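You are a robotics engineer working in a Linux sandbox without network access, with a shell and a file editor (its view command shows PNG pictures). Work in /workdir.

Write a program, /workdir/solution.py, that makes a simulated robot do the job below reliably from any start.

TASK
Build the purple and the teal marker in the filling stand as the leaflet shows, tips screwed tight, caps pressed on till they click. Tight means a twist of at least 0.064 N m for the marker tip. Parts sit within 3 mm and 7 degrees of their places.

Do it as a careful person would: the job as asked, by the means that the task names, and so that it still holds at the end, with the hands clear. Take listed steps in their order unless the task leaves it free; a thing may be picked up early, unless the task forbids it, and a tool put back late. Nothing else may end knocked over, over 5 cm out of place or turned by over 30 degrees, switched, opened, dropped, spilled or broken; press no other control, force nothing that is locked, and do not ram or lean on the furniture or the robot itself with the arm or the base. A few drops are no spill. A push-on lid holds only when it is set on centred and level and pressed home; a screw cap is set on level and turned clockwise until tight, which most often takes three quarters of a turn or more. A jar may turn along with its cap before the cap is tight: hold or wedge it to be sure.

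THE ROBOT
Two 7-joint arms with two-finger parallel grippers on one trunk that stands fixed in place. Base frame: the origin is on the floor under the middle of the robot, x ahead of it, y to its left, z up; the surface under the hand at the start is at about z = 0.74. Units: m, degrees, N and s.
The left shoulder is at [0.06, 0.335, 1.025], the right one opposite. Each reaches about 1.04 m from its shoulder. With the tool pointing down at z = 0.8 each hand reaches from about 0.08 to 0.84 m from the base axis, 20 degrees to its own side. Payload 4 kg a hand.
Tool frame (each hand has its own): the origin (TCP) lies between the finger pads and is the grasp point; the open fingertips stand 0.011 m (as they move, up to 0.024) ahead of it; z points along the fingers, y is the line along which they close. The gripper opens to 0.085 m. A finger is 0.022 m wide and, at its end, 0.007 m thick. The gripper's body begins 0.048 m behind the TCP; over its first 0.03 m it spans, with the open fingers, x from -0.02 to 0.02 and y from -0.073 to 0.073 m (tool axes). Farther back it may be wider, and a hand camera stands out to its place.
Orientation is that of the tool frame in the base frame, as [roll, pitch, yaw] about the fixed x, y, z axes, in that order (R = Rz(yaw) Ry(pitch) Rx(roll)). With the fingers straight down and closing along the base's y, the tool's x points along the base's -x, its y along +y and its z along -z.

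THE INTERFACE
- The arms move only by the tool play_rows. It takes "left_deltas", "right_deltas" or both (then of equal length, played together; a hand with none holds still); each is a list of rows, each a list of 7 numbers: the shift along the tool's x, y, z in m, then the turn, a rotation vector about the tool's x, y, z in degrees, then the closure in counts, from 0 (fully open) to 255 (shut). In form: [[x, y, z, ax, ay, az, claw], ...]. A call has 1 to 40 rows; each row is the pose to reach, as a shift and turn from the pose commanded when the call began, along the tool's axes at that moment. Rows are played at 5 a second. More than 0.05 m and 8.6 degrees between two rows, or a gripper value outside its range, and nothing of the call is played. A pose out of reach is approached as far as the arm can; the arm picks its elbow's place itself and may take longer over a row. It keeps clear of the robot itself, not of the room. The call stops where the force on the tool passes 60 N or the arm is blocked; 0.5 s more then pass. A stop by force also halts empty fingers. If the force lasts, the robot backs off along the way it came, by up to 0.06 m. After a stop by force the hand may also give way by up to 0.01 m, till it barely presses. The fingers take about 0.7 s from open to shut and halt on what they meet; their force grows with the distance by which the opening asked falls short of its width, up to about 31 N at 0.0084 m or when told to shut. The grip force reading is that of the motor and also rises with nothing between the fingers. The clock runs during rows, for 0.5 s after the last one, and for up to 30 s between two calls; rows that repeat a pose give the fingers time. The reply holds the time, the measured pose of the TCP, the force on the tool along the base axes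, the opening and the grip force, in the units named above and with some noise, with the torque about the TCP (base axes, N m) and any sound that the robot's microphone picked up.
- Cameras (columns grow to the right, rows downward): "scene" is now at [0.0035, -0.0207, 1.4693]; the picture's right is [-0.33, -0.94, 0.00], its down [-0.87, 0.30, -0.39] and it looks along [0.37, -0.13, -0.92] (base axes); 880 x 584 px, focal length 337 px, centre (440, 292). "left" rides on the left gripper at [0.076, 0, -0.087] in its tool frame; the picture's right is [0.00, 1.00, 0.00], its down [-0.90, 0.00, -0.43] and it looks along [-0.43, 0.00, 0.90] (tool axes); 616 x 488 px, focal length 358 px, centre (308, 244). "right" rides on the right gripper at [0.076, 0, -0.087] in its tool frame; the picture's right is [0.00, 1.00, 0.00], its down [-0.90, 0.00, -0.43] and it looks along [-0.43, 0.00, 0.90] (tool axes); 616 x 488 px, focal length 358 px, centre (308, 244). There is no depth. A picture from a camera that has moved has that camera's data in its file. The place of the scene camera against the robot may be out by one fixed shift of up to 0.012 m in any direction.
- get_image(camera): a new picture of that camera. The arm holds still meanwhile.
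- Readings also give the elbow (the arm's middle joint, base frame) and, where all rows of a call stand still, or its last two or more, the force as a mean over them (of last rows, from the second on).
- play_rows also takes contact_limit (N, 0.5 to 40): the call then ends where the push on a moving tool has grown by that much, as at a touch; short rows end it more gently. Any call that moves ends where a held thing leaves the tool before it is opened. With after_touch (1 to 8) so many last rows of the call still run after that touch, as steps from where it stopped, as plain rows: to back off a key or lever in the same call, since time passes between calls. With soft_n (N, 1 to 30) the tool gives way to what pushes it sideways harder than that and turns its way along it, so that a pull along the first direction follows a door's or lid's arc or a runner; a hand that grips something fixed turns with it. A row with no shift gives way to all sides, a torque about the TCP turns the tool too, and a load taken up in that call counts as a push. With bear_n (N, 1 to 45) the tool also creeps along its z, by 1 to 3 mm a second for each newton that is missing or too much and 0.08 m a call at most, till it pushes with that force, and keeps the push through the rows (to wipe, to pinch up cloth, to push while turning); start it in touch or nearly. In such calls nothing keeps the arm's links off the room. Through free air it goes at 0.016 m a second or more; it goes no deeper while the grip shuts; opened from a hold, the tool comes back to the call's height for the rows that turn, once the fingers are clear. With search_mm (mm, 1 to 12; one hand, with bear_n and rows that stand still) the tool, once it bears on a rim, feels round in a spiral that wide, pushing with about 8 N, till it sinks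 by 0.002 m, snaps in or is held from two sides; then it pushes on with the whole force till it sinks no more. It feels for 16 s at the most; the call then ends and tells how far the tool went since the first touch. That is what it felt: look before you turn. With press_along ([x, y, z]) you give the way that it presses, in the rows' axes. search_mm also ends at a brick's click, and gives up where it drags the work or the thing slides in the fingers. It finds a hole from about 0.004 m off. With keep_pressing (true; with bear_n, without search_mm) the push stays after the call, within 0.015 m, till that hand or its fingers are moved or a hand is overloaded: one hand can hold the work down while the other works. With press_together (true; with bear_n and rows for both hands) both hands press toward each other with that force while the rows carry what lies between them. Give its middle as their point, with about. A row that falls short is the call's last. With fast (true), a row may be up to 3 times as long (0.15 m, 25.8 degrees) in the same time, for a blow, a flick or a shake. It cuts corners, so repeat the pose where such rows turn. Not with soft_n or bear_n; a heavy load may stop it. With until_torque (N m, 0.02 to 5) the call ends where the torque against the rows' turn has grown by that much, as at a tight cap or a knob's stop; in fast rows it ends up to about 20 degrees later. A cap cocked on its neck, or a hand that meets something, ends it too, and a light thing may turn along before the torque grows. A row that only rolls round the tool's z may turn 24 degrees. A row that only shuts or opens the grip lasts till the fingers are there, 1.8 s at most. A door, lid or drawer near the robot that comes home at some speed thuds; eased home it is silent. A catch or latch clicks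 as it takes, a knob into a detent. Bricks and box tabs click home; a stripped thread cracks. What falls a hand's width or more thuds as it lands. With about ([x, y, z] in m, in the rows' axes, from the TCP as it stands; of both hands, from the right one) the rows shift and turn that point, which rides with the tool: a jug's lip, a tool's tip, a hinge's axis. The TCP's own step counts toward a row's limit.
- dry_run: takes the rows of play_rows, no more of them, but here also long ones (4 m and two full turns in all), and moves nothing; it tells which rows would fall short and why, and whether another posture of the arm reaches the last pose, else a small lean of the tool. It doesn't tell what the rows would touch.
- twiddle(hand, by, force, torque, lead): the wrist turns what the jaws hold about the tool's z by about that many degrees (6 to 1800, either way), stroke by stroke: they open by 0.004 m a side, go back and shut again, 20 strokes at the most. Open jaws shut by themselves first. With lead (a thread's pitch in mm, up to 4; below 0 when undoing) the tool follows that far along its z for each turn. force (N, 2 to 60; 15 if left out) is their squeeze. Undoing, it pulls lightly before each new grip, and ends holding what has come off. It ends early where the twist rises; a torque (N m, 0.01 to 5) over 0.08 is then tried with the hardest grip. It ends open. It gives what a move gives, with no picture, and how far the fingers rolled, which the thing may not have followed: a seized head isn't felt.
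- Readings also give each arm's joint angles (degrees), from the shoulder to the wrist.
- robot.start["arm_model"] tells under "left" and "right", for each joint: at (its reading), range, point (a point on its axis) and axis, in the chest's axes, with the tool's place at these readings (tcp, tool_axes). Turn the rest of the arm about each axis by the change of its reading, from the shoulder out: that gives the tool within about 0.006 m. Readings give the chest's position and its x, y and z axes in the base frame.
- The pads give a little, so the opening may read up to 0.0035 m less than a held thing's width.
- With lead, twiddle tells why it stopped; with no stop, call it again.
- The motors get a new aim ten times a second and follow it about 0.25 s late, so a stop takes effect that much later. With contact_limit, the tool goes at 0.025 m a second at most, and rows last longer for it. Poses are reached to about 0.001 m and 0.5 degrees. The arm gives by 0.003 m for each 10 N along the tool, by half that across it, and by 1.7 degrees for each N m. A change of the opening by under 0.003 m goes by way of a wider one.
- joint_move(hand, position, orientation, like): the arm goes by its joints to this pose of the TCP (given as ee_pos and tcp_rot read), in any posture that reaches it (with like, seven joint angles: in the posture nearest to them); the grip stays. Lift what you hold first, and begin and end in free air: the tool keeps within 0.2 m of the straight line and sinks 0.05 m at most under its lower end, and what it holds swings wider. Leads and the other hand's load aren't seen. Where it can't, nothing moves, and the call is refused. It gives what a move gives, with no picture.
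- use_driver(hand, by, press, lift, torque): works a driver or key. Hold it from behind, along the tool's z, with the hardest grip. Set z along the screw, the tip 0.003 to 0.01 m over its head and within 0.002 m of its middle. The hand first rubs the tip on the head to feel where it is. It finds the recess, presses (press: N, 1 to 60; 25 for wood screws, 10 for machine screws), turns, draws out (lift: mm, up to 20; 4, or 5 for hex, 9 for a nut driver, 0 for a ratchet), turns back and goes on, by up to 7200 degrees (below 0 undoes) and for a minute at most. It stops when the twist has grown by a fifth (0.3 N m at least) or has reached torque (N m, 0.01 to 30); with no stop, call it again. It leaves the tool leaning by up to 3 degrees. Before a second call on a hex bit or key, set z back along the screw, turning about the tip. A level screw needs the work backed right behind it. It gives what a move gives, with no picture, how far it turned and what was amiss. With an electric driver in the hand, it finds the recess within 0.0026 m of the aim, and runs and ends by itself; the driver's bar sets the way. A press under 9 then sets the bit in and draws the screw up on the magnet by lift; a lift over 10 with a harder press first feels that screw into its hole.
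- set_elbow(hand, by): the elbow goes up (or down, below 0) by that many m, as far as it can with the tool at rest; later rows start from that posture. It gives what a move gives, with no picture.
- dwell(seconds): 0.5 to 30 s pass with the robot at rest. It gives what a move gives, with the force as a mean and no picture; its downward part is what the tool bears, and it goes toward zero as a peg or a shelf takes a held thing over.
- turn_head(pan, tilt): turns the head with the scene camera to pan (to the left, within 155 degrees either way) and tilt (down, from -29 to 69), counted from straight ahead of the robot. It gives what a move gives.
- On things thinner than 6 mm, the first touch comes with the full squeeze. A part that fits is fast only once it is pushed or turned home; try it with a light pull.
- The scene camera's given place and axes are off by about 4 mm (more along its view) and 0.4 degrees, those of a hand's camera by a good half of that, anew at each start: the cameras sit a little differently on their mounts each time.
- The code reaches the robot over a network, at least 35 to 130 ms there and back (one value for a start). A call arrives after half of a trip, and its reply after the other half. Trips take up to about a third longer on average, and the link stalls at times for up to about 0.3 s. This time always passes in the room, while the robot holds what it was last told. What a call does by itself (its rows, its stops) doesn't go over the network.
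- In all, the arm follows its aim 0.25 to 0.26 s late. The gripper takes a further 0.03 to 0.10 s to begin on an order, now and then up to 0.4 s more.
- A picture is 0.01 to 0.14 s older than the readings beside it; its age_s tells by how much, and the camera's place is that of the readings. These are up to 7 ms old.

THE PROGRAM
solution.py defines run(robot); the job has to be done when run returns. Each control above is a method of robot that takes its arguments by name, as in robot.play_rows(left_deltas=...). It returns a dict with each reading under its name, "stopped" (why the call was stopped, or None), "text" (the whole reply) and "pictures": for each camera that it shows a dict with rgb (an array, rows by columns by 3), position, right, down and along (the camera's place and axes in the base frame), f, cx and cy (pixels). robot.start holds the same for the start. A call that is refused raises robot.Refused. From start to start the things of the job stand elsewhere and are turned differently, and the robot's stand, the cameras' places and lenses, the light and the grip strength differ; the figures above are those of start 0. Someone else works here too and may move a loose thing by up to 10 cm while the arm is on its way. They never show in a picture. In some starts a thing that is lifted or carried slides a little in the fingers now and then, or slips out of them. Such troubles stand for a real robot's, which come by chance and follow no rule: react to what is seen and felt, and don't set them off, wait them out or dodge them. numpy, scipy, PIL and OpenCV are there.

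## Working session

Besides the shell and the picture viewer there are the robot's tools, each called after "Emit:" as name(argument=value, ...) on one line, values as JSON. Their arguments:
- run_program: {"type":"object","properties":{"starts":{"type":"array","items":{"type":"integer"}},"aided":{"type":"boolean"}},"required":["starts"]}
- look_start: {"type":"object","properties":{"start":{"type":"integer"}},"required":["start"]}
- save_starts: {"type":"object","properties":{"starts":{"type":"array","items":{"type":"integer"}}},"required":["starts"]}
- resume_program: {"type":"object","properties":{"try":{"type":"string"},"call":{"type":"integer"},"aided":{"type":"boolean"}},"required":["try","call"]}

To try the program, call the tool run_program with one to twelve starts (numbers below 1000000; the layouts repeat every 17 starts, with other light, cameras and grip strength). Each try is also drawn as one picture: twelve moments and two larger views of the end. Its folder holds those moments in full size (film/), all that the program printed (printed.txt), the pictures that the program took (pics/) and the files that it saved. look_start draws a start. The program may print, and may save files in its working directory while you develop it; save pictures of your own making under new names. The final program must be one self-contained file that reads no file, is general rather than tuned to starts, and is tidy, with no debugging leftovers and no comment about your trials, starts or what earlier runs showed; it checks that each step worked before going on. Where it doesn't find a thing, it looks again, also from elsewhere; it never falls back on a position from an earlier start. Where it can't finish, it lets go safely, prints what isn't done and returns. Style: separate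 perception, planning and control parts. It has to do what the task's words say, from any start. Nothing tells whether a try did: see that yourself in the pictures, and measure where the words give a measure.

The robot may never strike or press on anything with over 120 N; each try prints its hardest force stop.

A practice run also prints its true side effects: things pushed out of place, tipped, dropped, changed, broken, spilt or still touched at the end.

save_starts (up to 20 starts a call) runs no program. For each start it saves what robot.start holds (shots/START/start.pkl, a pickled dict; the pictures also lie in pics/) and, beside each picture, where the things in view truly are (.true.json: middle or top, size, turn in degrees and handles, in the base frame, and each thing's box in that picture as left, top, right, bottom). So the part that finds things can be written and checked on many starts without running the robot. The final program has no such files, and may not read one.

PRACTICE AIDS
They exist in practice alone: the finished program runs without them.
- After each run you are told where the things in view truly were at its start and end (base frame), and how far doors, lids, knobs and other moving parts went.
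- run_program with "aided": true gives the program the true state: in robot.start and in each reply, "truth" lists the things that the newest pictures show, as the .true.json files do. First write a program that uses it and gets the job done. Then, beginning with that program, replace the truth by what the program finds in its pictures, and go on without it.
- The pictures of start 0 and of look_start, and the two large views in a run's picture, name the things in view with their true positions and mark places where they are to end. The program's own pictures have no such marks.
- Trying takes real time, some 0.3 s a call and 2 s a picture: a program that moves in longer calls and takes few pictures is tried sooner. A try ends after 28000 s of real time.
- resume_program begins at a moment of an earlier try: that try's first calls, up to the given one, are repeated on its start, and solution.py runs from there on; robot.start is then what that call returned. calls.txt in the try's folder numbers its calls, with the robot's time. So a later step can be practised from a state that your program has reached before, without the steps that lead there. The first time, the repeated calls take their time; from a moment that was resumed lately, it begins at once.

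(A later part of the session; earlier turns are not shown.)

```bash
cd /workdir && cat src/30_pictures.py src/31_fitting.py
```

```text
# ======================================================================================
# Perception: pictures
# ======================================================================================

TABLE_CHROMA = np.array([0.09, 0.0])    # what the table is white-balanced to
COLOUR_THRESHOLD = 0.28


def chroma(rgb):
    """Green against magenta and red against blue, whatever the brightness."""
    r, g, b = np.moveaxis(np.log(rgb + 6), -1, 0)
    return np.stack([g - (r + b) / 2, r - b], -1)


def colour_score(rgb, colour):
    """About 0.6 on a part of that colour and under 0.2 on anything else."""
    r, g, b = np.moveaxis(rgb, -1, 0)
    if colour == "teal":
        excess = np.minimum(g, 1.1 * b) - r
    else:
        excess = 1.1 * (np.minimum(b, 1.6 * r) - g - np.maximum(r - b, 0))
    return excess / (np.maximum(np.maximum(r, g), b) + 10)


def hull(pixels):
    return cv2.convexHull(pixels.astype(np.float32))[:, 0]


def fill(image, polygon, value):
    cv2.fillConvexPoly(image, np.round(polygon * 16).astype(np.int32), value, shift=4)


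def disc(radius):
    return cv2.getStructuringElement(cv2.MORPH_ELLIPSE, (2 * radius + 1,) * 2)


def grown(mask, radius):
    return cv2.dilate(mask.astype(np.uint8), disc(radius)) > 0


def outside_by(polygon, pixels):
    """How far each pixel lies outside a convex polygon; below zero inside."""
    sides = np.roll(polygon, -1, 0) - polygon
    normals = np.c_[sides[:, 1], -sides[:, 0]] / (np.linalg.norm(sides, axis=1)[:, None] + 1e-9)
    return (pixels @ normals.T - np.sum(normals * polygon, 1)).max(1)


class Camera:
    """What is learnt about a hand camera: its colour cast and how it sits on its mount."""

    def __init__(self, picture, tool):
        pose = shift(*picture["position"])
        pose[:3, :3] = np.column_stack([picture[axis] for axis in ("right", "down", "along")])
        self.mount = inverse(tool) @ pose
        self.mount[:3, :3] = Rotation.from_matrix(self.mount[:3, :3]).as_matrix()
        self.gains = np.ones(3, np.float32)
        self.edge_bias = 0.3
        self.calibrated = False
        view = View(picture, self, tool)
        pixels = view.project(lattice((0.25, 0.75), (-0.4, 0.4), (NOMINAL_TABLE,) * 2, 0.01))
        upper = view.contains(pixels) & (pixels[:, 1] < view.centre[1] + 40)
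        green, red = np.median(chroma(view.sample(pixels[None, upper])[0]), 0) - TABLE_CHROMA
        self.gains = np.exp([-red / 2, -green, red / 2]).astype(np.float32)


class View:
    """One picture, with the pose, the opening and the load of the hand that took it."""

    def __init__(self, picture, camera, tool, opening=FULL_OPENING, load=None):
        self.camera, self.tool, self.opening, self.load = camera, tool, opening, load
        self.rgb = np.asarray(picture["rgb"], np.float32) * camera.gains
        self.size = np.array(self.rgb.shape[1::-1])
        self.focal = picture["f"]
        self.centre = np.array([picture["cx"], picture["cy"]]) - 0.5

    @property
    def pose(self):
        return self.tool @ self.camera.mount

    def holds(self, thing):
        return bool(self.load) and isinstance(thing, Part) and thing.key == self.load.key

    def distance(self, point):
        return np.linalg.norm(point - self.pose[:3, 3])

    def project(self, points):
        local = transform(inverse(self.pose), points)
        return self.centre + self.focal * local[..., :2] / np.maximum(local[..., 2:], 0.02)

    def at_height(self, pixel, height):
        """Where the ray through a pixel meets a level plane."""
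        ray = self.pose[:3, :3] @ np.append((pixel - self.centre) / self.focal, 1.0)
        return self.pose[:3, 3] + ray * (height - self.pose[2, 3]) / min(ray[2], -0.05)

    def contains(self, pixels, margin=3):
        return np.all((pixels >= margin) & (pixels <= self.size - 1 - margin), axis=-1)

    def sample(self, pixels, image=None):
        pixels = pixels.astype(np.float32)
        return cv2.remap(self.rgb if image is None else image, pixels[..., 0], pixels[..., 1],
                         cv2.INTER_LINEAR, borderMode=cv2.BORDER_REPLICATE)

    @cached_property
    def fingers(self):
        """The pixels that the hand and its load may cover."""
        solids = [box(*ranges) for ranges in finger_boxes(self.opening)]
        if self.load:
            solids += self.load.solids()
        mask = np.zeros(self.rgb.shape[:2], np.uint8)
        for corners in solids:
            fill(mask, hull(self.project(transform(self.tool, corners))), 1)
        return grown(mask, 6)

    @cached_property
    def colours(self):
        smooth = cv2.GaussianBlur(self.rgb, (0, 0), 0.7)
        return {colour: colour_score(smooth, colour) > COLOUR_THRESHOLD for colour in COLOURS}

    @cached_property
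    def contours(self):
        """For each pixel, a vector of length up to one that tells how clear an edge runs through
        it. Its angle is twice that of the edge's normal."""
        smooth = cv2.GaussianBlur(self.rgb, (0, 0), 0.8)
        slopes = (cv2.Sobel(smooth, -1, 1, 0) + 1j * cv2.Sobel(smooth, -1, 0, 1)) / (smooth + 40)
        doubled = np.sum(slopes ** 2, -1) / (np.sum(np.abs(slopes) ** 2, -1) + 0.8 ** 2)
        return np.dstack([doubled.real, doubled.imag]).astype(np.float32)

    @cached_property
    def tint(self):
        return chroma(cv2.GaussianBlur(self.rgb, (0, 0), 1.2)) - TABLE_CHROMA

    @cached_property
    def table(self):
        """The pixels that show bare table."""
        other = np.any(np.abs(self.tint) > (0.04, 0.28), axis=-1) | self.fingers
        return grown(~grown(other, 4), 4)

    @cached_property
    def wood(self):
        """The pixels that show a wooden block or board."""
        other = (self.tint[..., 1] < 0.35) | (self.tint[..., 0] > 0.1) | self.fingers
        return grown(~grown(other, 4), 4)


# ======================================================================================
# Perception: fitting the models to pictures
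# ======================================================================================

class Silhouette:
    """A convex piece of a thing as one view shows it."""

    def __init__(self, view, thing, piece):
        pixels = view.project(piece.corners)
        order = cv2.convexHull(pixels.astype(np.float32), returnPoints=False)[:, 0]
        self.thing, self.colour, self.coloured = thing, piece.colour, piece.coloured
        self.corners, self.polygon, self.buried = piece.corners[order], pixels[order], piece.buried
        self.distance = view.distance(piece.corners.mean(0))

    def near(self, low, high):
        return np.all(self.polygon.max(0) > low) and np.all(self.polygon.min(0) < high)

    def outline(self, spacing=2.5):
        """Points along the outline, and the outward directions there in the picture."""
        sides = np.roll(self.polygon, -1, 0) - self.polygon
        lengths = np.linalg.norm(sides, axis=1) + 1e-9
        ends = np.cumsum(lengths)
        marks = np.arange(spacing / 2, ends[-1], max(spacing, ends[-1] / 150))
        side = np.searchsorted(ends, marks)
        share = (1 - (ends[side] - marks) / lengths[side])[:, None]
        points = (1 - share) * self.corners[side] + share * np.roll(self.corners, -1, 0)[side]
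        return points, np.c_[sides[side, 1], -sides[side, 0]] / lengths[side, None]


def silhouettes(view, things):
    """The pieces of the things, from far to near."""
    pieces = [Silhouette(view, thing, piece) for thing in things for piece in thing.pieces()]
    return sorted(pieces, key=lambda piece: -piece.distance)


def find_edges(view, pixels, normals, colour, reach):
    """Looks along each normal for the place where the colour ends, to a fraction of a pixel.
    Returns the distances to those places and whether each one was found."""
    offsets = np.arange(-reach - 3, reach + 3.01, 0.5)
    profiles = view.sample(pixels[:, None] + offsets[None, :, None] * normals[:, None])
    score = np.clip(colour_score(profiles, colour), 0, 0.6)
    drop = (score[:, :-12] + score[:, 2:-10] + score[:, 4:-8]
            - score[:, 8:-4] - score[:, 10:-2] - score[:, 12:])
    best = np.argmax(drop - 0.3 * np.abs(offsets[6:-6]) / reach, 1)
    row = np.arange(len(pixels))
    window = profiles[row[:, None], best[:, None] + np.arange(13)]
    inner, outer = window[:, :3].mean(1), window[:, -3:].mean(1)
    found = ((colour_score(inner, colour) > COLOUR_THRESHOLD + 0.03)
             & (colour_score(outer, colour) < COLOUR_THRESHOLD - 0.03) & (drop[row, best] > 0.55))
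    contrast = inner - outer
    cover = (np.einsum("nkc,nc->nk", window - outer[:, None], contrast)
             / (np.sum(contrast ** 2, 1)[:, None] + 1e-6))
    return offsets[best + 6] + (np.clip(cover[:, 2:11], -0.1, 1.1).sum(1) - 4.5) / 2, found


def find_contours(view, pixels, normals, reach):
    """Like find_edges, but for the sharpest change of any kind: a glancing view of a glossy part
    shows reflections in place of its colour."""
    offsets = np.arange(-reach - 1, reach + 1.01, 0.5)
    along = np.array([-1.0, 0.0, 1.0])[:, None, None, None] * (normals[:, ::-1] * [1, -1])[:, None]
    profiles = np.log(40 + np.mean([
        view.sample(pixels[:, None] + offsets[None, :, None] * normals[:, None] + step)
        for step in along], 0))
    change = np.linalg.norm(profiles[:, 3:] - profiles[:, :-3], axis=-1)
    middles = offsets[:-3] + 0.75
    best = 1 + np.argmax((change * (1 - 0.4 * np.abs(middles) / reach))[:, 1:-1], 1)
    before, peak, after = change[np.arange(len(pixels))[:, None], best[:, None] + (-1, 0, 1)].T
    fraction = np.clip((after - before) / np.maximum(4 * peak - 2 * (before + after), 1e-6), -1, 1)
    return middles[best] + fraction / 2, (peak > 0.1) & (peak >= np.maximum(before, after) - 0.01)


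def outlines(view, things, others, sharp):
    """For each piece of the things: the points of its outline that the view can show, and the
    directions there that lead out of the colour. Plain pieces count only against a colour,
    unless any sharp edge will do."""
    pieces = silhouettes(view, [*things, *others])
    for piece in pieces:
        if piece.thing not in things or not piece.near(0, view.size):
            continue
        points, normals = piece.outline()
        pixels = view.project(points)
        clear = view.contains(pixels, 5) & (points[:, 2] > piece.buried + 0.001)
        if not view.holds(piece.thing):
            clear[clear] = ~view.fingers[tuple(np.round(pixels[clear]).astype(int).T[::-1])]
        on_colour = np.zeros(len(points), bool)
        for other in pieces:
            if other is piece or not other.near(pixels.min(0) - 3, pixels.max(0) + 3):
                continue
            outside = outside_by(other.polygon, pixels + 1.5 * normals)
            same = other.coloured and other.colour == piece.colour
            if same and not piece.coloured and other.distance > piece.distance:
                on_colour |= outside < -1.5
            elif other.distance < piece.distance or (same and not sharp):
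                clear &= outside > 1.5
        if not piece.coloured:
            clear, normals = clear & (on_colour | sharp), -normals
        if clear.any():
            yield piece, points[clear], normals[clear]


class Edges:
    """The edges of some things in one view, paired with points of their models."""

    def __init__(self, view, things, others, reach, sharp):
        self.view, self.sharp, self.expected, self.groups = view, sharp, 0, []
        for piece, points, normals in outlines(view, things, others, sharp):
            pixels = view.project(points)
            offsets, found = (find_contours(view, pixels, normals, reach) if sharp
                              else find_edges(view, pixels, normals, piece.colour, reach))
            self.expected += len(points)
            self.groups.append((things.index(piece.thing),
                                transform(inverse(piece.thing.pose), points[found]),
                                (pixels + offsets[:, None] * normals)[found], normals[found]))

    def errors(self, things):
        return np.concatenate([np.zeros(0)] + [
            np.sum((self.view.project(transform(things[index].pose, points)) - pixels) * normals, 1)
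            for index, points, pixels, normals in self.groups
        ]) - (0.0 if self.sharp else self.view.camera.edge_bias)


@dataclass
class Fit:
    things: list
    matched: np.ndarray     # for each view, how many edge points lie on the fitted outline
    expected: np.ndarray    # and how many should

    @property
    def thing(self):
        return self.things[-1]

    def share(self):
        return self.matched.sum() / max(self.expected.sum(), 30)

    def good(self):
        return self.share() >= 0.5


def fit_edges(model, count, views, others=(), reaches=(8, 4, 2), sharp=(), start=0.0):
    """Fits model(values) -> things to the views. The values count in standard deviations.
    Each round looks so many pixels far: first for where the colour ends, then for sharp edges."""
    def residuals(trial):
        things = model(trial)
        errors = np.concatenate([edge.errors(things) for edge in edges])
        return np.r_[np.sign(errors) * slack * np.sqrt(np.log1p((errors / slack) ** 2)), trial]

    values = np.zeros(count) + start
    for index, reach in enumerate((*reaches, *sharp)):
        edges = [Edges(view, model(values), others, reach, index >= len(reaches)) for view in views]
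        slack = reach / 4
        values = least_squares(residuals, values, method="lm", max_nfev=30 * count, ftol=1e-4).x
    things = model(values)
    return Fit(things, np.array([np.sum(np.abs(edge.errors(things)) < 1.0) for edge in edges]),
               np.array([edge.expected for edge in edges]))


def nudge(frame, values, spread):
    """A small motion along and about the axes of a frame, as a motion in the base frame."""
    amounts = values * np.array(spread)
    return frame @ shift(*amounts[:3]) @ turn(*amounts[3:]) @ inverse(frame)


def refine(thing, views, others, spread, frame=None, **options):
    """Fits one thing. The spread tells how far it may be off along and about the frame's axes."""
    frame = shift(*thing.middle()) if frame is None else frame
    return fit_edges(lambda values: [thing.at(nudge(frame, values, spread) @ thing.pose)],
                     6, views, others, **options)


ON_THE_LEVEL = (0.01, 0.01, 0.0, 0.0, 0.0, 10.0)


def refine_resting(part, views, others, **options):
    """Fits a part that stays on its floor. An upright round one has no turn to be seen."""
    turns = part.lying() or part.kind is BARREL
    return refine(part, views, others, (*ON_THE_LEVEL[:5], ON_THE_LEVEL[5] * turns), **options)


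class Overlap:
    """How well one view shows a thing's pieces of a colour where they should be."""
    COLOURED, PLAIN, HIDDEN = 1, 2, 3

    def __init__(self, view, thing, colour, others=()):
        pieces = silhouettes(view, [thing, *others])
        own = [piece for piece in pieces if piece.thing is thing and piece.colour == colour]
        pixels = np.vstack([piece.polygon for piece in own])
        low = np.maximum(pixels.min(0).astype(int) - 8, 0)
        high = np.minimum(pixels.max(0).astype(int) + 10, view.size)
        self.area = self.score = self.filled = self.on_table = 0.0
        self.seen = False
        if np.any(high - low < 10):
            return
        window = np.s_[low[1]:high[1], low[0]:high[0]]
        labels = np.zeros((high - low)[::-1], np.uint8)
        explained = np.zeros_like(labels)
        for piece in pieces:
            if piece in own:
                fill(labels, piece.polygon - low, self.COLOURED if piece.coloured else self.PLAIN)
            elif piece.near(low, high):
                fill(labels, piece.polygon - low, self.HIDDEN)
                fill(explained, piece.polygon - low, int(piece.coloured and piece.colour == colour))
        labels[(explained > 0) & (labels == self.COLOURED)] = self.HIDDEN
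        labels[view.fingers[window]] = self.HIDDEN
        inside, plain, hidden = (labels == k for k in (self.COLOURED, self.PLAIN, self.HIDDEN))
        body = inside | plain
        self.area = inside.sum()
        whole = max(cv2.contourArea(piece.polygon.astype(np.float32)) for piece in own)
        self.seen = body.sum() > max(0.4 * whole, 60)
        if not self.seen:
            return
        coloured, table = view.colours[colour][window], view.table[window]
        around = grown(body, 8) & ~body
        hits = np.sum(inside & coloured) + np.sum(plain & ~coloured & ~table)
        self.filled = hits / body.sum()
        self.score = hits / (body.sum() + np.sum(coloured & around & ~grown(hidden, 2)))
        self.on_table = np.mean(table[around])
        self.centroid = np.argwhere(inside if inside.any() else body).mean(0)[::-1] + low


def agreement(thing, colour, views, others=()):
    """The overlap score over all views that see the thing, from 0 to 1, with the worst quarter
    left out (something may stand in front). It takes two views."""
    overlaps = [Overlap(view, thing, colour, others) for view in views]
    scores = sorted(overlap.score for overlap in overlaps if overlap.seen)
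    return np.mean(scores[len(scores) // 4:]) if len(scores) > 1 else 0.0


def calibrate(camera, stand, views, others, known_height):
    """Finds how the camera sits on its mount from views of the stand's two patches."""
    def model(values):
        camera.mount = start @ nudge(np.eye(4), values[6:12], (0.003,) * 3 + (0.3,) * 3)
        camera.edge_bias = 0.3 + 0.1 * values[12]
        spread = (0.01, 0.01, 0.0 if known_height else 0.003, 0.0, 0.0, 5.0)
        return [stand.at(nudge(shift(*stand.middle()), values[:6], spread) @ stand.pose)]

    start = camera.mount
    fit = fit_edges(model, 13, views, others, reaches=(12, 6, 3, 2))
    seen = fit.expected > 30
    camera.calibrated = bool(seen.sum() > 2 and np.all(fit.matched[seen] > fit.expected[seen] / 2))
    if not camera.calibrated:
        camera.mount = start
    return fit.thing
```

```bash
cd /workdir && cat src/32_finding.py src/33_checking.py
```

```text
# ======================================================================================
# Perception: finding the things
# ======================================================================================

def blobs(view, colour, ignored=False):
    """The patches of a colour: middle, area, and direction of the long axis, in pixels."""
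    mask = (view.colours[colour] & ~(view.fingers | ignored)).astype(np.uint8)
    count, labels, stats, middles = cv2.connectedComponentsWithStats(mask)
    for label in range(1, count):
        left, top, width, height, area = stats[label]
        if area >= 40:
            spots = np.argwhere(labels[top:top + height, left:left + width] == label)[:, ::-1]
            yield middles[label], area, np.linalg.eigh(np.cov(spots.T))[1][:, 1]


def find_stand(views, table, built):
    """The stand with what is built in it, by its two patches. None if it is not seen."""
    top = table + STAND_SIZE[2]
    guesses = []
    for view in views:
        spots = [[view.at_height(middle, top) for middle, _, _ in blobs(view, colour)]
                 for colour in COLOURS]
        for purple, teal in itertools.product(*spots):
            if abs(np.linalg.norm(teal - purple) - 0.08) < 0.012:
                pose = shift(*(purple + teal) / 2) @ turn(z=heading(teal - purple))
                guesses.append(Stand(pose @ shift(y=-PATCHES["teal"][:, 1].mean()), built))

    def score(stand):
        return min(agreement(stand, colour, views) for colour in COLOURS)

    fitted = [refine(stand, views, (), ON_THE_LEVEL).thing
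              for stand in sorted(guesses, key=score, reverse=True)[:3]]
    best = max(fitted, key=score, default=None)
    return best if best and score(best) > 0.5 else None


def resting_parts(kind, colour, floor, direction):
    """The ways in which a part can rest on a level surface; lying, it points along a heading."""
    if kind is CARTRIDGE:
        yield Part(kind, colour, shift(z=floor + BLOCK_FLOOR), (BLOCK_HEIGHT - BLOCK_FLOOR, 1.0))
    else:
        yield Part(kind, colour, shift(z=floor))
    for way in (direction, direction + 180):
        yield Part(kind, colour, shift(z=floor + kind.width / 2) @ turn(z=way) @ turn(y=90))


def guess_parts(view, kind, colour, floor, others):
    """Parts that would explain a patch of colour in one view."""
    for middle, area, axis in blobs(view, colour):
        spot = view.at_height(middle, floor + kind.width / 2)
        direction = heading(view.at_height(middle + axis, spot[2]) - spot)
        if not (WORK_AREA[0] < spot[0] < WORK_AREA[1] and WORK_AREA[2] < spot[1] < WORK_AREA[3]):
            continue
        for part in resting_parts(kind, colour, floor, direction):
            body = next(piece.corners for piece in part.pieces() if piece.coloured).mean(0)
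            part = part.at(shift(*view.at_height(middle, body[2]) - body) @ part.pose)
            overlap = Overlap(view, part, colour, others)
            if overlap.seen and 0.5 * overlap.area < area < 1.7 * overlap.area:
                error = view.at_height(middle, body[2]) - view.at_height(overlap.centroid, body[2])
                yield part.at(shift(*error) @ part.pose)


def find_parts(wanted, views, floors, others):
    """Finds as many of the wanted (kind, colour) as it can, each at most once."""
    candidates = []
    for (kind, colour), floor in itertools.product(wanted, floors):
        guesses = []
        for view in views:
            for part in guess_parts(view, kind, colour, floor, others):
                if not any(np.linalg.norm(part.middle() - other.middle()) < 0.003
                           and part.pose[:3, 2] @ other.pose[:3, 2] > 0.99 for other in guesses):
                    guesses.append(part)
        guesses.sort(key=lambda part: -agreement(part, colour, views, others))
        candidates += [refine_resting(part, views, others, reaches=(6, 3)).thing
                       for part in guesses[:4]]

    def score(part):
        rivals = [other for other in found.values() if other.key != part.key]
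        known = [*others, *rivals]
        on_sheet = floors[0] + 0.008 > part.corners()[:, 2].min() and max(
            Overlap(view, part, part.colour, known).on_table for view in views) < 0.15
        taken = any(np.linalg.norm(part.middle() - other.middle()) < 0.015 for other in rivals)
        return 0.0 if on_sheet or taken else agreement(part, part.colour, views, known)

    # The clearest part is settled first; a second round judges each in the light of all others.
    found = {}
    for _ in range(2):
        remaining = candidates
        while remaining:
            scores = [score(part) for part in remaining]
            best = remaining[int(np.argmax(scores))]
            found.pop(best.key, None)
            if max(scores) > 0.6:
                found[best.key] = best
            remaining = [part for part in remaining if part.key != best.key]
    return found


WORK_AREA = (0.15, 1.0, -0.55, 0.60)
NEAR_EDGE = 0.30     # nothing tall stands between the robot and this x
FAR_PART = 0.70      # the leaflet stands beyond this x
TALL = 0.6
CELL = 0.0025
GRID = (round((WORK_AREA[1] - WORK_AREA[0]) / CELL), round((WORK_AREA[3] - WORK_AREA[2]) / CELL))


def cells(points):
    """The (row, column) of the height maps that each point lies over, as fractions."""
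    return (np.asarray(points)[..., :2] - (WORK_AREA[0], WORK_AREA[2])) / CELL


def cell_under(points):
    """The index into the height maps for each point."""
    return tuple(np.clip(np.round(cells(points)).astype(int), 0, np.subtract(GRID, 1)).T)


def footprint(corners):
    mask = np.zeros(GRID, np.uint8)
    fill(mask, hull(cells(corners)[:, ::-1]), 1)
    return mask > 0


def behind_leaflet(heights):
    """How far each cell lies behind the foot of the leaflet, which leans at the table's far side."""
    inward = heights[:round((FAR_PART - WORK_AREA[0]) / CELL):-1]
    depths = 1 + np.cumsum(np.where(inward > 0.002, 1, -2), axis=0).argmax(0)
    return CELL * (np.arange(-GRID[0], 0)[:, None] + median_filter(depths, 61, mode="nearest"))


def map_clutter(views, table, known):
    """How high the things that are not known may stand. A place is free where some view sees bare
    table through it, or low wooden things below it. What no view clears counts as tall."""
    def plan_of(view, mask, level):
        lens = np.array([[view.focal, 0, view.centre[0]], [0, view.focal, view.centre[1]], [0, 0, 1]])
        plane = np.array([[0, CELL, WORK_AREA[0]], [CELL, 0, WORK_AREA[2]],
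                          [0, 0, table + level], [0, 0, 1]])
        return cv2.warpPerspective(mask.view(np.uint8), lens @ (inverse(view.pose) @ plane)[:3],
                                   GRID[::-1], flags=cv2.INTER_NEAREST | cv2.WARP_INVERSE_MAP)

    heights, mirrors = np.full(GRID, TALL, np.float32), np.zeros(GRID, np.float32)
    for level in np.arange(0.15, -0.001, -0.005):
        low = level < BLOCK_HEIGHT
        free = sum(plan_of(view, view.table if low else view.table | view.wood, level)
                   for view in views) > 0
        heights[free] = level
        if level < 0.05:
            # The sides of a shiny thing mirror the table, so only its top fails to clear.
            looks = sum(plan_of(view, ~view.fingers, level) for view in views)
            mirrors = np.maximum(mirrors, (level + 0.005) * (~free & (looks > 1)), dtype=np.float32)
    behind = behind_leaflet(heights)
    heights = np.maximum(heights, mirrors * (behind < -0.035))
    heights[behind >= 0] = 0.005 + LEAFLET_SLOPE * behind[behind >= 0]
    before_table = heights[:round((NEAR_EDGE - WORK_AREA[0]) / CELL)]
    np.minimum(before_table, 0.05, out=before_table)
    for corners in (corners for thing in known for corners in thing.solids()):
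        heights[grown(footprint(corners), 3)] = 0.0
    return cv2.morphologyEx(heights, cv2.MORPH_OPEN, np.ones((3, 3), np.uint8))


# ======================================================================================
# Perception: keeping track of the things
# ======================================================================================

# A thing is sought by its colour first or, since a glancing view shows little of that, by edges alone.
FAR_OR_NEAR = (dict(reaches=(12, 6, 3), sharp=(3, 2)), dict(reaches=(), sharp=(4, 3, 2)))
SOCKET_PLAY = 0.0005


def is_missing(thing, colour, view, others):
    overlap = Overlap(view, thing, colour, others)
    return overlap.seen and overlap.filled < 0.3


def scene_changed(scene, view, near):
    """Whether a view shows that a thing has left its place or come close to a point."""
    things = scene.things()
    if any(is_missing(scene.stand, colour, view, scene.loose.values()) for colour in COLOURS) or any(
            is_missing(part, part.colour, view, scene.things(key))
            for key, part in scene.loose.items()):
        return True
    known = np.zeros(view.rgb.shape[:2], np.uint8)
    for piece in silhouettes(view, things):
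        fill(known, piece.polygon, 1)
    for colour in COLOURS:
        for middle, area, _ in blobs(view, colour, ignored=grown(known, 8)):
            spot = view.at_height(middle, scene.table + 0.015)
            size = area * (view.distance(spot) / view.focal) ** 2
            if (size > 0.01 ** 2 and np.linalg.norm((spot - near)[:2]) < 0.15
                    and scene.clutter[cell_under(spot)] == 0):
                return True
    return False


def track_resting(part, views, others):
    """The exact pose of a loose part. None if the last view doesn't show it near its place."""
    fit = max((refine_resting(part, views, others, **rounds) for rounds in FAR_OR_NEAR), key=Fit.share)
    overlap = Overlap(views[-1], fit.thing, part.colour, others)
    there = overlap.score > 0.7 or fit.good() and (overlap.filled > 0.25 or not overlap.seen)
    return fit.thing if there else None


def between_pads(held):
    """A part's pose in the tool frame once the pads have centred it and turned it square."""
    axis = unit(held.pose[:3, 2] * [1, 0, 1])
    across = np.array([0.0, np.copysign(1.0, held.pose[1, 1]), 0.0])
    pose = np.eye(4)
    pose[:3, :3] = np.column_stack([cross(across, axis), across, axis])
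    return Part(*held.key, placed(pose, held.middle() * [1, 0, 1] - axis * held.kind.length / 2))


def outline_support(view, part, shifts):
    """How much of a held part's outline lies on edges, with its colour inside, for each shift.
    Each end counts as much as the two sides."""
    pieces, points, normals = zip(*outlines(view, [part], (), sharp=True))
    coloured = np.repeat([piece.coloured for piece in pieces], [len(own) for own in points])
    pixels, normals = view.project(np.vstack(points) + shifts[:, None]), np.vstack(normals)
    edges, doubled = view.sample(pixels, view.contours), (normals @ (1, 1j)) ** 2
    clear = np.maximum(edges[..., 0] * doubled.real + edges[..., 1] * doubled.imag, 0)
    inside, outside = (view.sample(pixels + reach * normals, view.colours[part.colour].view(np.uint8))
                       for reach in (-3, 3))
    facing = 1 + np.round(0.9 * normals[:, 1]).astype(int)
    return (clear + 0.3 * coloured * (1.0 * inside - outside)) @ (1 / np.bincount(facing)[facing]) / 3


def displacement(first, second):
    """How far the corners of a part lie apart in two poses, on average."""
    return np.linalg.norm(first.corners() - second.corners(), axis=1).mean()


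def track_held(view):
    """The pose of the hand's load in the tool frame. It can slide and turn between the pads; the
    less it has to have moved to fit the view, the better. None if it is not seen there."""
    pads = view.tool @ shift(z=0.012)
    part = view.load.at(view.tool @ view.load.pose)

    def moved(amounts):
        return part.at(nudge(pads, amounts, 1.0) @ part.pose)

    def merit(trial):
        return (outline_support(view, trial, np.zeros((1, 3)))[0]
                - 0.05 * np.log1p(displacement(part, trial) / 0.001))

    def fitted(amounts):
        play = 0.0002 + displacement(part, moved(amounts)) / 6
        spread = np.array([play, 0.0003, play, 0.2, 600 * play, 0.2]) + np.abs(amounts) / 3
        return refine(part, [view], (), spread, frame=pads, reaches=(), sharp=(3, 2, 1.5),
                      start=amounts / spread)

    shifts = lattice((-0.012, 0.012), (0.0, 0.0), (-0.012, 0.018), 0.0006)
    guesses = []
    for angle in range(-30, 31, 2):
        supports = outline_support(view, moved(np.r_[0, 0, 0, 0, angle, 0]), shifts @ pads[:3, :3].T)
        guesses.append(np.r_[shifts[np.argmax(supports)], 0, angle, 0])
    guesses.sort(key=lambda amounts: -merit(moved(amounts)))
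    fit = max(map(fitted, [np.zeros(6), *guesses[:6]]),
              key=lambda trial: merit(trial.thing) + trial.share() / 2)
    track_held.info = merit(part), merit(fit.thing), fit.matched / fit.expected
    return part.at(inverse(view.tool) @ fit.thing.pose) if fit.good() else None


def fit_marker(stand, colour, views, others, top_spread=0.0):
    """Fits the stand, the play of one marker in its socket, and the height of its top part.
    Returns the stand and the fit."""
    def model(values):
        motion = nudge(shift(*stand.middle()), values[:6], ON_THE_LEVEL)
        play = shift(*SOCKET_PLAY * np.tanh(values[6:8]))
        parts = [part.at(play @ motion @ placed(part.pose, [*socket[:2], part.pose[2, 3]]))
                 for part in stand.marker(colour)]
        parts[-1:] = [part.at(raised(part.pose, values[8] * top_spread)) for part in parts[-1:]]
        return [rest.at(motion @ rest.pose), *stacked(parts)]

    rest, socket = stand.with_marker(colour, []), stand.seat(BARREL, colour).pose[:3, 3]
    fit = max((fit_edges(model, 9, views, others, **rounds) for rounds in FAR_OR_NEAR), key=Fit.share)
    return fit.things[0].with_marker(colour, fit.things[1:]), fit


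def measure_top(stand, colour, views, others):
    """The stand with the top part of one marker at the height where the views show it.
    None if that part is not on the marker."""
    def lifted(height):
        *below, top = stand.marker(colour)
        pose = raised(stand.seat(top.kind, colour).pose, height)
        return stand.with_marker(colour, [*below, top.at(pose)])

    def score(trial):
        return np.mean([Overlap(view, trial, colour, others).score for view in views])

    guess = max(map(lifted, np.arange(0.0, 0.021, 0.002)), key=score)
    stand, fit = fit_marker(guess, colour, views, others, top_spread=0.003)
    below = stand.marker(colour)[:-1]
    without = score(stand.with_marker(colour, below)) if below else 0.0
    return stand if fit.good() and score(stand) > max(without, 0.6) else None
```

```bash
cd /workdir && cat src/41_paths.py src/42_planning.py
```

```text
# ======================================================================================
# Planning: what the arms reach, and their ways from pose to pose
# ======================================================================================

SIDE_SIGN = {"left": 1.0, "right": -1.0}
UPPER_ARM, FOREARM = 0.4208, 0.3143
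MAX_STRETCH = 0.715
BLOCKED = 100.0            # the cost of what can't be done
MARGINS = ((0.002, BLOCKED), (0.005, 6.0), (0.009, 2.0), (0.014, 0.7))    # and of coming so close


def shoulder(side):
    return np.array([0.06, SIDE_SIGN[side] * 0.335, 1.025])


def wrist(tool):
    return tool[:3, 3] - WRIST_BEHIND_TCP * tool[:3, 2]


def top_elbow(side, tool):
    """Where the elbow is when it stands as high as it can."""
    reach = wrist(tool) - shoulder(side)
    stretch, way = np.linalg.norm(reach), unit(reach)
    along = min((UPPER_ARM ** 2 - FOREARM ** 2 + stretch ** 2) / (2 * stretch), UPPER_ARM - 1e-4)
    return shoulder(side) + along * way + np.sqrt(UPPER_ARM ** 2 - along ** 2) * unit(UP - way * way[2])


@dataclass
class Posture:
    """How an arm stands at a tool pose when its elbow is up."""
    stretch: float     # from shoulder to wrist
    twist: float       # of the forearm
    bend: float        # of the wrist
    roll: float        # of the hand
    room: float        # between the forearm's ends and the mast of the head

    @classmethod
    def at(cls, side, tool):
        reach, elbow = wrist(tool) - shoulder(side), top_elbow(side, tool) - shoulder(side)
        forearm, pointing = unit(reach - elbow), tool[:3, 2]
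        hinge = unit(cross(forearm, pointing))
        return cls(np.linalg.norm(reach), angle_about(forearm, unit(cross(elbow, forearm)), hinge),
                   np.degrees(np.arccos(np.clip(forearm @ pointing, -1.0, 1.0))),
                   angle_about(-pointing, hinge, -tool[:3, 1]),
                   min(np.linalg.norm((shoulder(side) + end)[:2]) for end in (elbow, reach)))

    def cost(self):
        """Zero for an easy posture, about one near a limit."""
        shares = np.array([(self.stretch - 0.67) / (MAX_STRETCH - 0.67), (0.36 - self.stretch) / 0.06,
                           (abs(self.twist) - 60) / 55, (40 - self.bend) / 18, (self.bend - 94) / 18,
                           (abs(self.roll) - 100) / 50, (0.22 - self.room) / 0.06])
        return BLOCKED if shares.max() > 1 else np.maximum(shares, 0).sum()


def drawn_in(side, tool):
    """The pose, moved level toward the shoulder as far as it takes to be in reach."""
    def fits(pose):
        posture = Posture.at(side, pose)
        return posture.stretch <= MAX_STRETCH + 0.005 and posture.bend <= 114

    inward = unit((shoulder(side) - wrist(tool)) * [1, 1, 0])
    for distance in np.arange(0.0, 0.25, 0.005):
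        pose = shift(*inward * distance) @ tool
        if fits(pose):
            break
    return pose


def tool_pose(position, yaw, pointing=-UP):
    """The tool pointing a given way. At yaw 0 the camera is on the robot's side of the hand."""
    return placed(swing(-UP, pointing) @ turn(z=yaw) @ POINTING_DOWN, position)


def tool_yaw(tool):
    return heading((swing(tool[:3, 2], -UP) @ tool)[:3, 0] * -1)


def tool_tilt(tool):
    return np.degrees(np.arccos(np.clip(-tool[2, 2], -1.0, 1.0)))


def parking_pose(side):
    return tool_pose([0.27, SIDE_SIGN[side] * 0.33, 1.06], 180)


def other_side(side):
    return "left" if side == "right" else "right"


class Obstacles:
    """What one hand has to keep clear of: the table, the things on it and the parked other hand."""

    def __init__(self, scene, things, side):
        self.table = scene.table
        heights = scene.clutter.copy()
        parked = transform(parking_pose(other_side(side)), lathe((0.11, -0.5), (0.11, 0.0)))
        solids = [corners for thing in things for corners in thing.solids()]
        for corners in [*solids, parked]:
            under = footprint(corners)
            heights[under] = np.maximum(heights[under], corners[:, 2].max() - scene.table)
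        self.floor = max([scene.table + 0.09] + [corners[:, 2].max() for corners in solids]) + 0.02
        widened = [cv2.dilate(heights, disc(round(margin / CELL))) for margin, _ in MARGINS]
        self.maps = [np.where(wide > 0, wide + 0.4 * margin, 0.0)
                     for wide, (margin, _) in zip(widened, MARGINS)]

    def cost(self, tool, points):
        """How close the points (tool frame) come to anything. Only the pads may skim the table."""
        spots = transform(tool, points)
        heights, under = spots[:, 2] - self.table, cell_under(spots)
        body = heights[points[:, 2] < -0.02].min()
        return max([cost * np.any(heights < tops[under]) for tops, (_, cost) in zip(self.maps, MARGINS)]
                   + [cost * (body < margin + 0.004) for margin, cost in MARGINS])

    def above(self, side, tool, points):
        """The pose, raised as far as it takes to be over everything."""
        lowest = transform(tool, points)[:, 2].min()
        for height in max(self.floor - lowest, 0.0) + np.arange(0.0, 0.13, 0.03):
            pose = drawn_in(side, raised(tool, height))
            if not self.cost(pose, points):
                break
        return pose


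def straight(start, goal, step=0.03, angle=8.0):
    """Evenly spaced poses after the start, up to the goal."""
    distance, rotation = gap(start, goal)
    count = int(max(np.ceil(distance / step), np.ceil(rotation / angle), 1))
    return [blend(start, goal, (i + 1) / count) for i in range(count)]


def sweep(side, start, goal, points, floor, yaw_change, upright, inward):
    """Poses from over the start to over the goal that keep the points (tool frame) over the floor
    height. On the way the tool may stand more upright and swerve inward, toward the shoulder."""
    count = int(max(np.linalg.norm(goal[:2, 3] - start[:2, 3]) / 0.04, abs(yaw_change) / 7,
                    (tool_tilt(start) + tool_tilt(goal)) / 8)) + 1
    poses = []
    for share in np.linspace(0, 1, count + 1):
        midway = np.sqrt(4 * share * (1 - share))
        position = (1 - share) * start[:3, 3] + share * goal[:3, 3]
        position += inward * midway * unit((shoulder(side) - position) * [1, 1, 0])
        pointing = unit((1 - share) * start[:3, 2] + share * goal[:3, 2] - upright * midway ** 2 * UP)
        poses.append(tool_pose(position, tool_yaw(start) + share * yaw_change, pointing))
    height = floor - min((points @ pose[2, :3]).min() for pose in poses)
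    return [drawn_in(side, raised(pose, max(height - pose[2, 3], 0.0))) for pose in poses]


def wrist_follows(side, poses, roll):
    """Whether the arm can go through the poses, beginning with the hand at this roll."""
    postures = [Posture.at(side, pose) for pose in poses]
    rolls = np.unwrap([posture.roll for posture in postures], period=360)
    rolls += 360 * np.round((roll - rolls[0]) / 360)
    return (abs(rolls[-1]) < 175 and np.abs(rolls).max() < max(175, abs(rolls[0]) + 5)
            and all(posture.bend > 12 and abs(posture.twist) < 140 and posture.stretch > 0.27
                    and posture.room > 0.12 for posture in postures[1:]))


def route(side, start, roll, goal, points, obstacles):
    """The clearest way up from the start, over everything, and down to the goal. None if the arm
    has no way there."""
    short = wrap(tool_yaw(goal) - tool_yaw(start))
    best, least = None, np.inf
    for extra, inward, upright, yaw_change in itertools.product(
            (0.0, 0.06), (0.0, 0.08), (0.0, 1.0), (short, short - np.copysign(360, short))):
        poses = sweep(side, start, goal, points, obstacles.floor + extra, yaw_change, upright, inward)
        if wrist_follows(side, poses, roll):
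            costs = [obstacles.cost(pose, points) for pose in poses]
            if sum(costs) < least:
                best, least = [*poses, goal], sum(costs)
            if not any(costs[1:-1]):
                break
    return best


def camera_over(side, spot, yaw, table):
    """The tool pose from which its camera looks straight down on a spot of the table."""
    tool = turn(z=yaw) @ swing(transform(POINTING_DOWN, CAMERA_AXIS), -UP) @ POINTING_DOWN
    return drawn_in(side, placed(tool, [*spot, table + 0.40] - transform(tool, CAMERA_IN_TOOL)))


def camera_toward(side, point, roll, distance, lean=(0.0, 0.0)):
    """The tool pose, at about this roll, from which its camera looks at a point. The lean makes
    the tool point away from the shoulder and to the left of that."""
    away = heading(point - shoulder(side))
    tool = tool_pose(np.zeros(3), away - 180 + roll, unit(transform(turn(z=away), [*lean, -1.0])))
    in_tool = CAMERA_IN_TOOL + distance * CAMERA_AXIS
    return drawn_in(side, placed(tool, point - transform(tool, in_tool)))


# Where the camera looks down on the table: x, y and the yaw of the left hand (the right mirrors it).
SURVEY_SPOTS = ((0.45, -0.10, 90), (0.58, 0.14, 90), (0.62, 0.06, 180),
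                (0.62, -0.24, 180), (0.40, -0.22, 180), (0.40, 0.08, 180))
FURTHER_SPOTS = ((0.33, -0.30, 180), (0.33, -0.05, 180), (0.45, 0.16, 120),
                 (0.68, 0.22, 150), (0.70, -0.08, 210), (0.55, -0.30, 220))
# From where it looks at the stand to learn how it sits on its mount: roll, distance and lean.
CALIBRATION_VIEWS = ((-100, 0.25, (0.1, -0.6)), (-35, 0.25, (0.1, 0.6)),
                     (35, 0.25, (0.1, -0.6)), (100, 0.25, (0.1, 0.6)))


# ======================================================================================
# Planning: how a part is taken and where it is set
# ======================================================================================

LEANS = (0, 12, 24, 35, 45, 55, 70, 90, 110, 135, 180)    # of the tool against the part's axis
MAX_LEAN = 55              # with more, a part has to be laid down and taken anew
MAX_TAKING_TILT = 46
PLAY = 0.016               # how much wider than a part the fingers open
NARROW_PLAY = 0.007        # and where there is little room
FLOOR_GAP = 0.002          # between the fingertips and what a part lies on
APPROACH = 0.11            # how far over a part the hand stops to look
STAGING_COST = 5.0
HAND_CHANGE_COST = 1.5


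@dataclass(frozen=True, eq=False)
class Move:
    """A place where a hand takes or leaves a part."""
    cost: float = np.inf
    side: str = None
    tool: np.ndarray = None
    part: Part = None          # as it rests there
    spin: float = None         # about the marker's axis, if the part goes into the marker
    play: float = PLAY


def cheapest(moves):
    return min(moves, key=lambda move: move.cost, default=Move())


def grip(kind, lean, lying, offset=0.0):
    """The tool's pose in the frame of a part that it takes at a lean."""
    sine, cosine = np.sin(np.radians(lean)), np.cos(np.radians(lean))
    reach = fingertip_reach(kind.width)
    direct = abs(lean) <= MAX_LEAN
    along = (kind.front + reach * cosine + PAD_HALF_WIDTH * abs(sine) if direct
             else kind.waist + offset + 0.018 * cosine)
    across = (reach * abs(sine) / 2 if direct and not lying else
              reach * abs(sine) + PAD_HALF_WIDTH * abs(cosine) - kind.width / 2 + FLOOR_GAP)
    return shift(x=np.sign(lean) * across, z=along) @ turn(y=lean) @ POINTING_DOWN


def grips(kind, lying, direct):
    """The grips to choose from, each with a cost of its own."""
    for lean in sorted({wrap(sign * lean) for lean in LEANS for sign in (1, -1)}, key=abs):
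        if abs(lean) <= MAX_LEAN:
            end_on = kind is CARTRIDGE and 20 < lean < 50     # the camera could not tell its tilt
            yield grip(kind, lean, lying), 0.5 * (lying and lean < 0) + 3 * end_on
        elif not direct:
            for offset in (0.0, -0.022, 0.022) if lying and kind.length > 0.08 else (0.0,):
                yield grip(kind, lean, lying, offset), 40 * abs(offset)


def setting_pose(held, target, guard):
    """The tool pose that brings a held part to a target pose, or as near as the fingertips can
    while they stay over the guard height."""
    tool = target @ inverse(held.pose)
    lowest = transform(tool, fingertips(held.kind.width))[:, 2].min()
    return raised(tool, max(guard - lowest, 0.0))


def seating_pose(held, stand, spin):
    """The tool pose that sets a held part into its marker, and the part as it comes to rest."""
    kind = held.kind
    target = raised(stand.seat(*held.key).pose, kind.landing - kind.seat) @ turn(z=spin)
    return setting_pose(held, target, stand.pose[2, 3] + kind.guard), held.at(target)


def free_spots(obstacles, count=2):
    """The roomiest spots of the table within easy reach."""
    room = cv2.distanceTransform((obstacles.maps[0] == 0).view(np.uint8), cv2.DIST_L2, 5) * CELL
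    spots = lattice((0.36, 0.56), (-0.26, 0.10), (obstacles.table,) * 2, 0.02)
    merits = np.minimum(room[cell_under(spots)], 0.11) - 0.05 * np.linalg.norm(
        spots[:, :2] - (0.46, -0.12), axis=1)
    for _ in range(count):
        best = spots[np.argmax(merits)]
        merits[np.linalg.norm(spots - best, axis=1) < 0.08] = -1
        if room[cell_under(best)] > 0.05:
            yield best


class Planner:
    """Plans the way of one part into its marker, by way of the table if no grip serves for both
    taking and setting it."""

    def __init__(self, scene, key, busy_side):
        self.scene, self.key, self.busy_side = scene, key, busy_side
        self.kind, self.colour = key
        things = scene.things(without=key)
        without_marker = [scene.stand.with_marker(self.colour, []), *things[1:]]
        self.obstacles = {side: Obstacles(scene, things, side) for side in SIDE_SIGN}
        self.seat_obstacles = {side: Obstacles(scene, without_marker, side) for side in SIDE_SIGN}
        self.points = {play: hand_points(self.kind.width + play) for play in (PLAY, NARROW_PLAY)}
        self.onward_costs = {}

    def cost(self, side, tool, obstacles, rise=APPROACH, play=PLAY):
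        """What it costs a hand to come down to a pose and to leave it again."""
        strain = max(Posture.at(side, pose).cost() for pose in (tool, raised(tool, rise)))
        return strain if strain >= BLOCKED else strain + obstacles[side].cost(tool, self.points[play])

    def seating(self, side, held):
        """The best way to set a held part into its marker."""
        def move(spin):
            tool, part = seating_pose(held, self.scene.stand, spin)
            if tool_tilt(tool) > MAX_LEAN + 12:
                return Move()
            rise = max(self.kind.mouth - self.kind.landing + 0.035, 0.06)
            return Move(self.cost(side, tool, self.seat_obstacles, rise), side, tool, part, spin)

        return cheapest(map(move, self.kind.spins))

    def rests(self):
        """Ways to leave the part on the table."""
        for spot, way in itertools.product(free_spots(self.obstacles["right"]), range(0, 180, 45)):
            for part in resting_parts(self.kind, self.colour, spot[2], way):
                if part.lying() or (way == 0 and self.kind is not CARTRIDGE):
                    yield part.at(shift(*(spot - part.middle())[:2]) @ part.pose)

    @cached_property
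    def stages(self):
        """The ways to leave the part on the table, with the cost of going on from there."""
        return [(part, self.best_grip(part, direct=True).cost + part.lying())
                for part in self.rests()]

    def laying(self, side, held, stages):
        """The best way to set a held part on the table."""
        def moves():
            for part, cost in stages:
                for spin in (0, 180) if part.lying() else self.kind.spins:
                    target = part.pose @ turn(z=spin)
                    tool = setting_pose(held, target, self.scene.table + FLOOR_GAP / 2)
                    fall = (tool @ held.pose - target)[2, 3]
                    if tool_tilt(tool) < MAX_LEAN + 12 and fall < 0.02 and cost < BLOCKED:
                        yield Move(cost + 500 * fall + self.cost(side, tool, self.obstacles),
                                   side, tool, held.at(target))

        return cheapest(moves())

    def onward(self, side, held, direct=False):
        """The best thing to do with a held part."""
        move = self.seating(side, held)
        if direct or move.cost < STAGING_COST:
            return move
        return cheapest([move, self.laying(
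            side, held, [(part, cost + STAGING_COST) for part, cost in self.stages])])

    def taking(self, part):
        """The best way to take a resting part."""
        move = self.best_grip(part, direct=True)
        return move if move.cost < STAGING_COST else self.best_grip(part, direct=False)

    def best_grip(self, part, direct):
        best, lying = Move(), part.lying()
        for side, (hold, own_cost), spin, play in itertools.product(
                SIDE_SIGN, grips(self.kind, lying, direct), (0, 180) if lying else self.kind.spins,
                (PLAY, NARROW_PLAY)):
            resting = part.at(part.pose @ turn(z=spin))
            tool = resting.pose @ hold
            cost = (own_cost + HAND_CHANGE_COST * (side != self.busy_side) + 2.5 * (play != PLAY)
                    + (tool_tilt(tool) / 40) ** 2)
            if tool_tilt(tool) > MAX_TAKING_TILT or cost >= best.cost:
                continue
            cost += self.cost(side, tool, self.obstacles, play=play)
            if cost < min(best.cost, BLOCKED):
                case = (side, hold.tobytes(), direct)
                if case not in self.onward_costs:
                    self.onward_costs[case] = self.onward(side, part.at(inverse(hold)), direct).cost
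                best = cheapest([best, Move(cost + self.onward_costs[case], side, tool, resting,
                                            play=play)])
        return best

    def from_above(self, part, hold, turning=False):
        """The best upright tool pose on a part in its marker; a turning hand needs room all round."""
        def moves():
            for side in SIDE_SIGN:
                tools = [part.pose @ turn(z=spin) @ hold for spin in ANY_SPIN]
                room = max(self.seat_obstacles[side].cost(tool, self.points[PLAY]) for tool in tools)
                for tool in tools:
                    yield Move(self.cost(side, tool, self.seat_obstacles, 0.04) + turning * room
                               + HAND_CHANGE_COST * (side != self.busy_side)
                               + abs(Posture.at(side, tool).roll) / 300, side, tool, part)

        return cheapest(moves())
```

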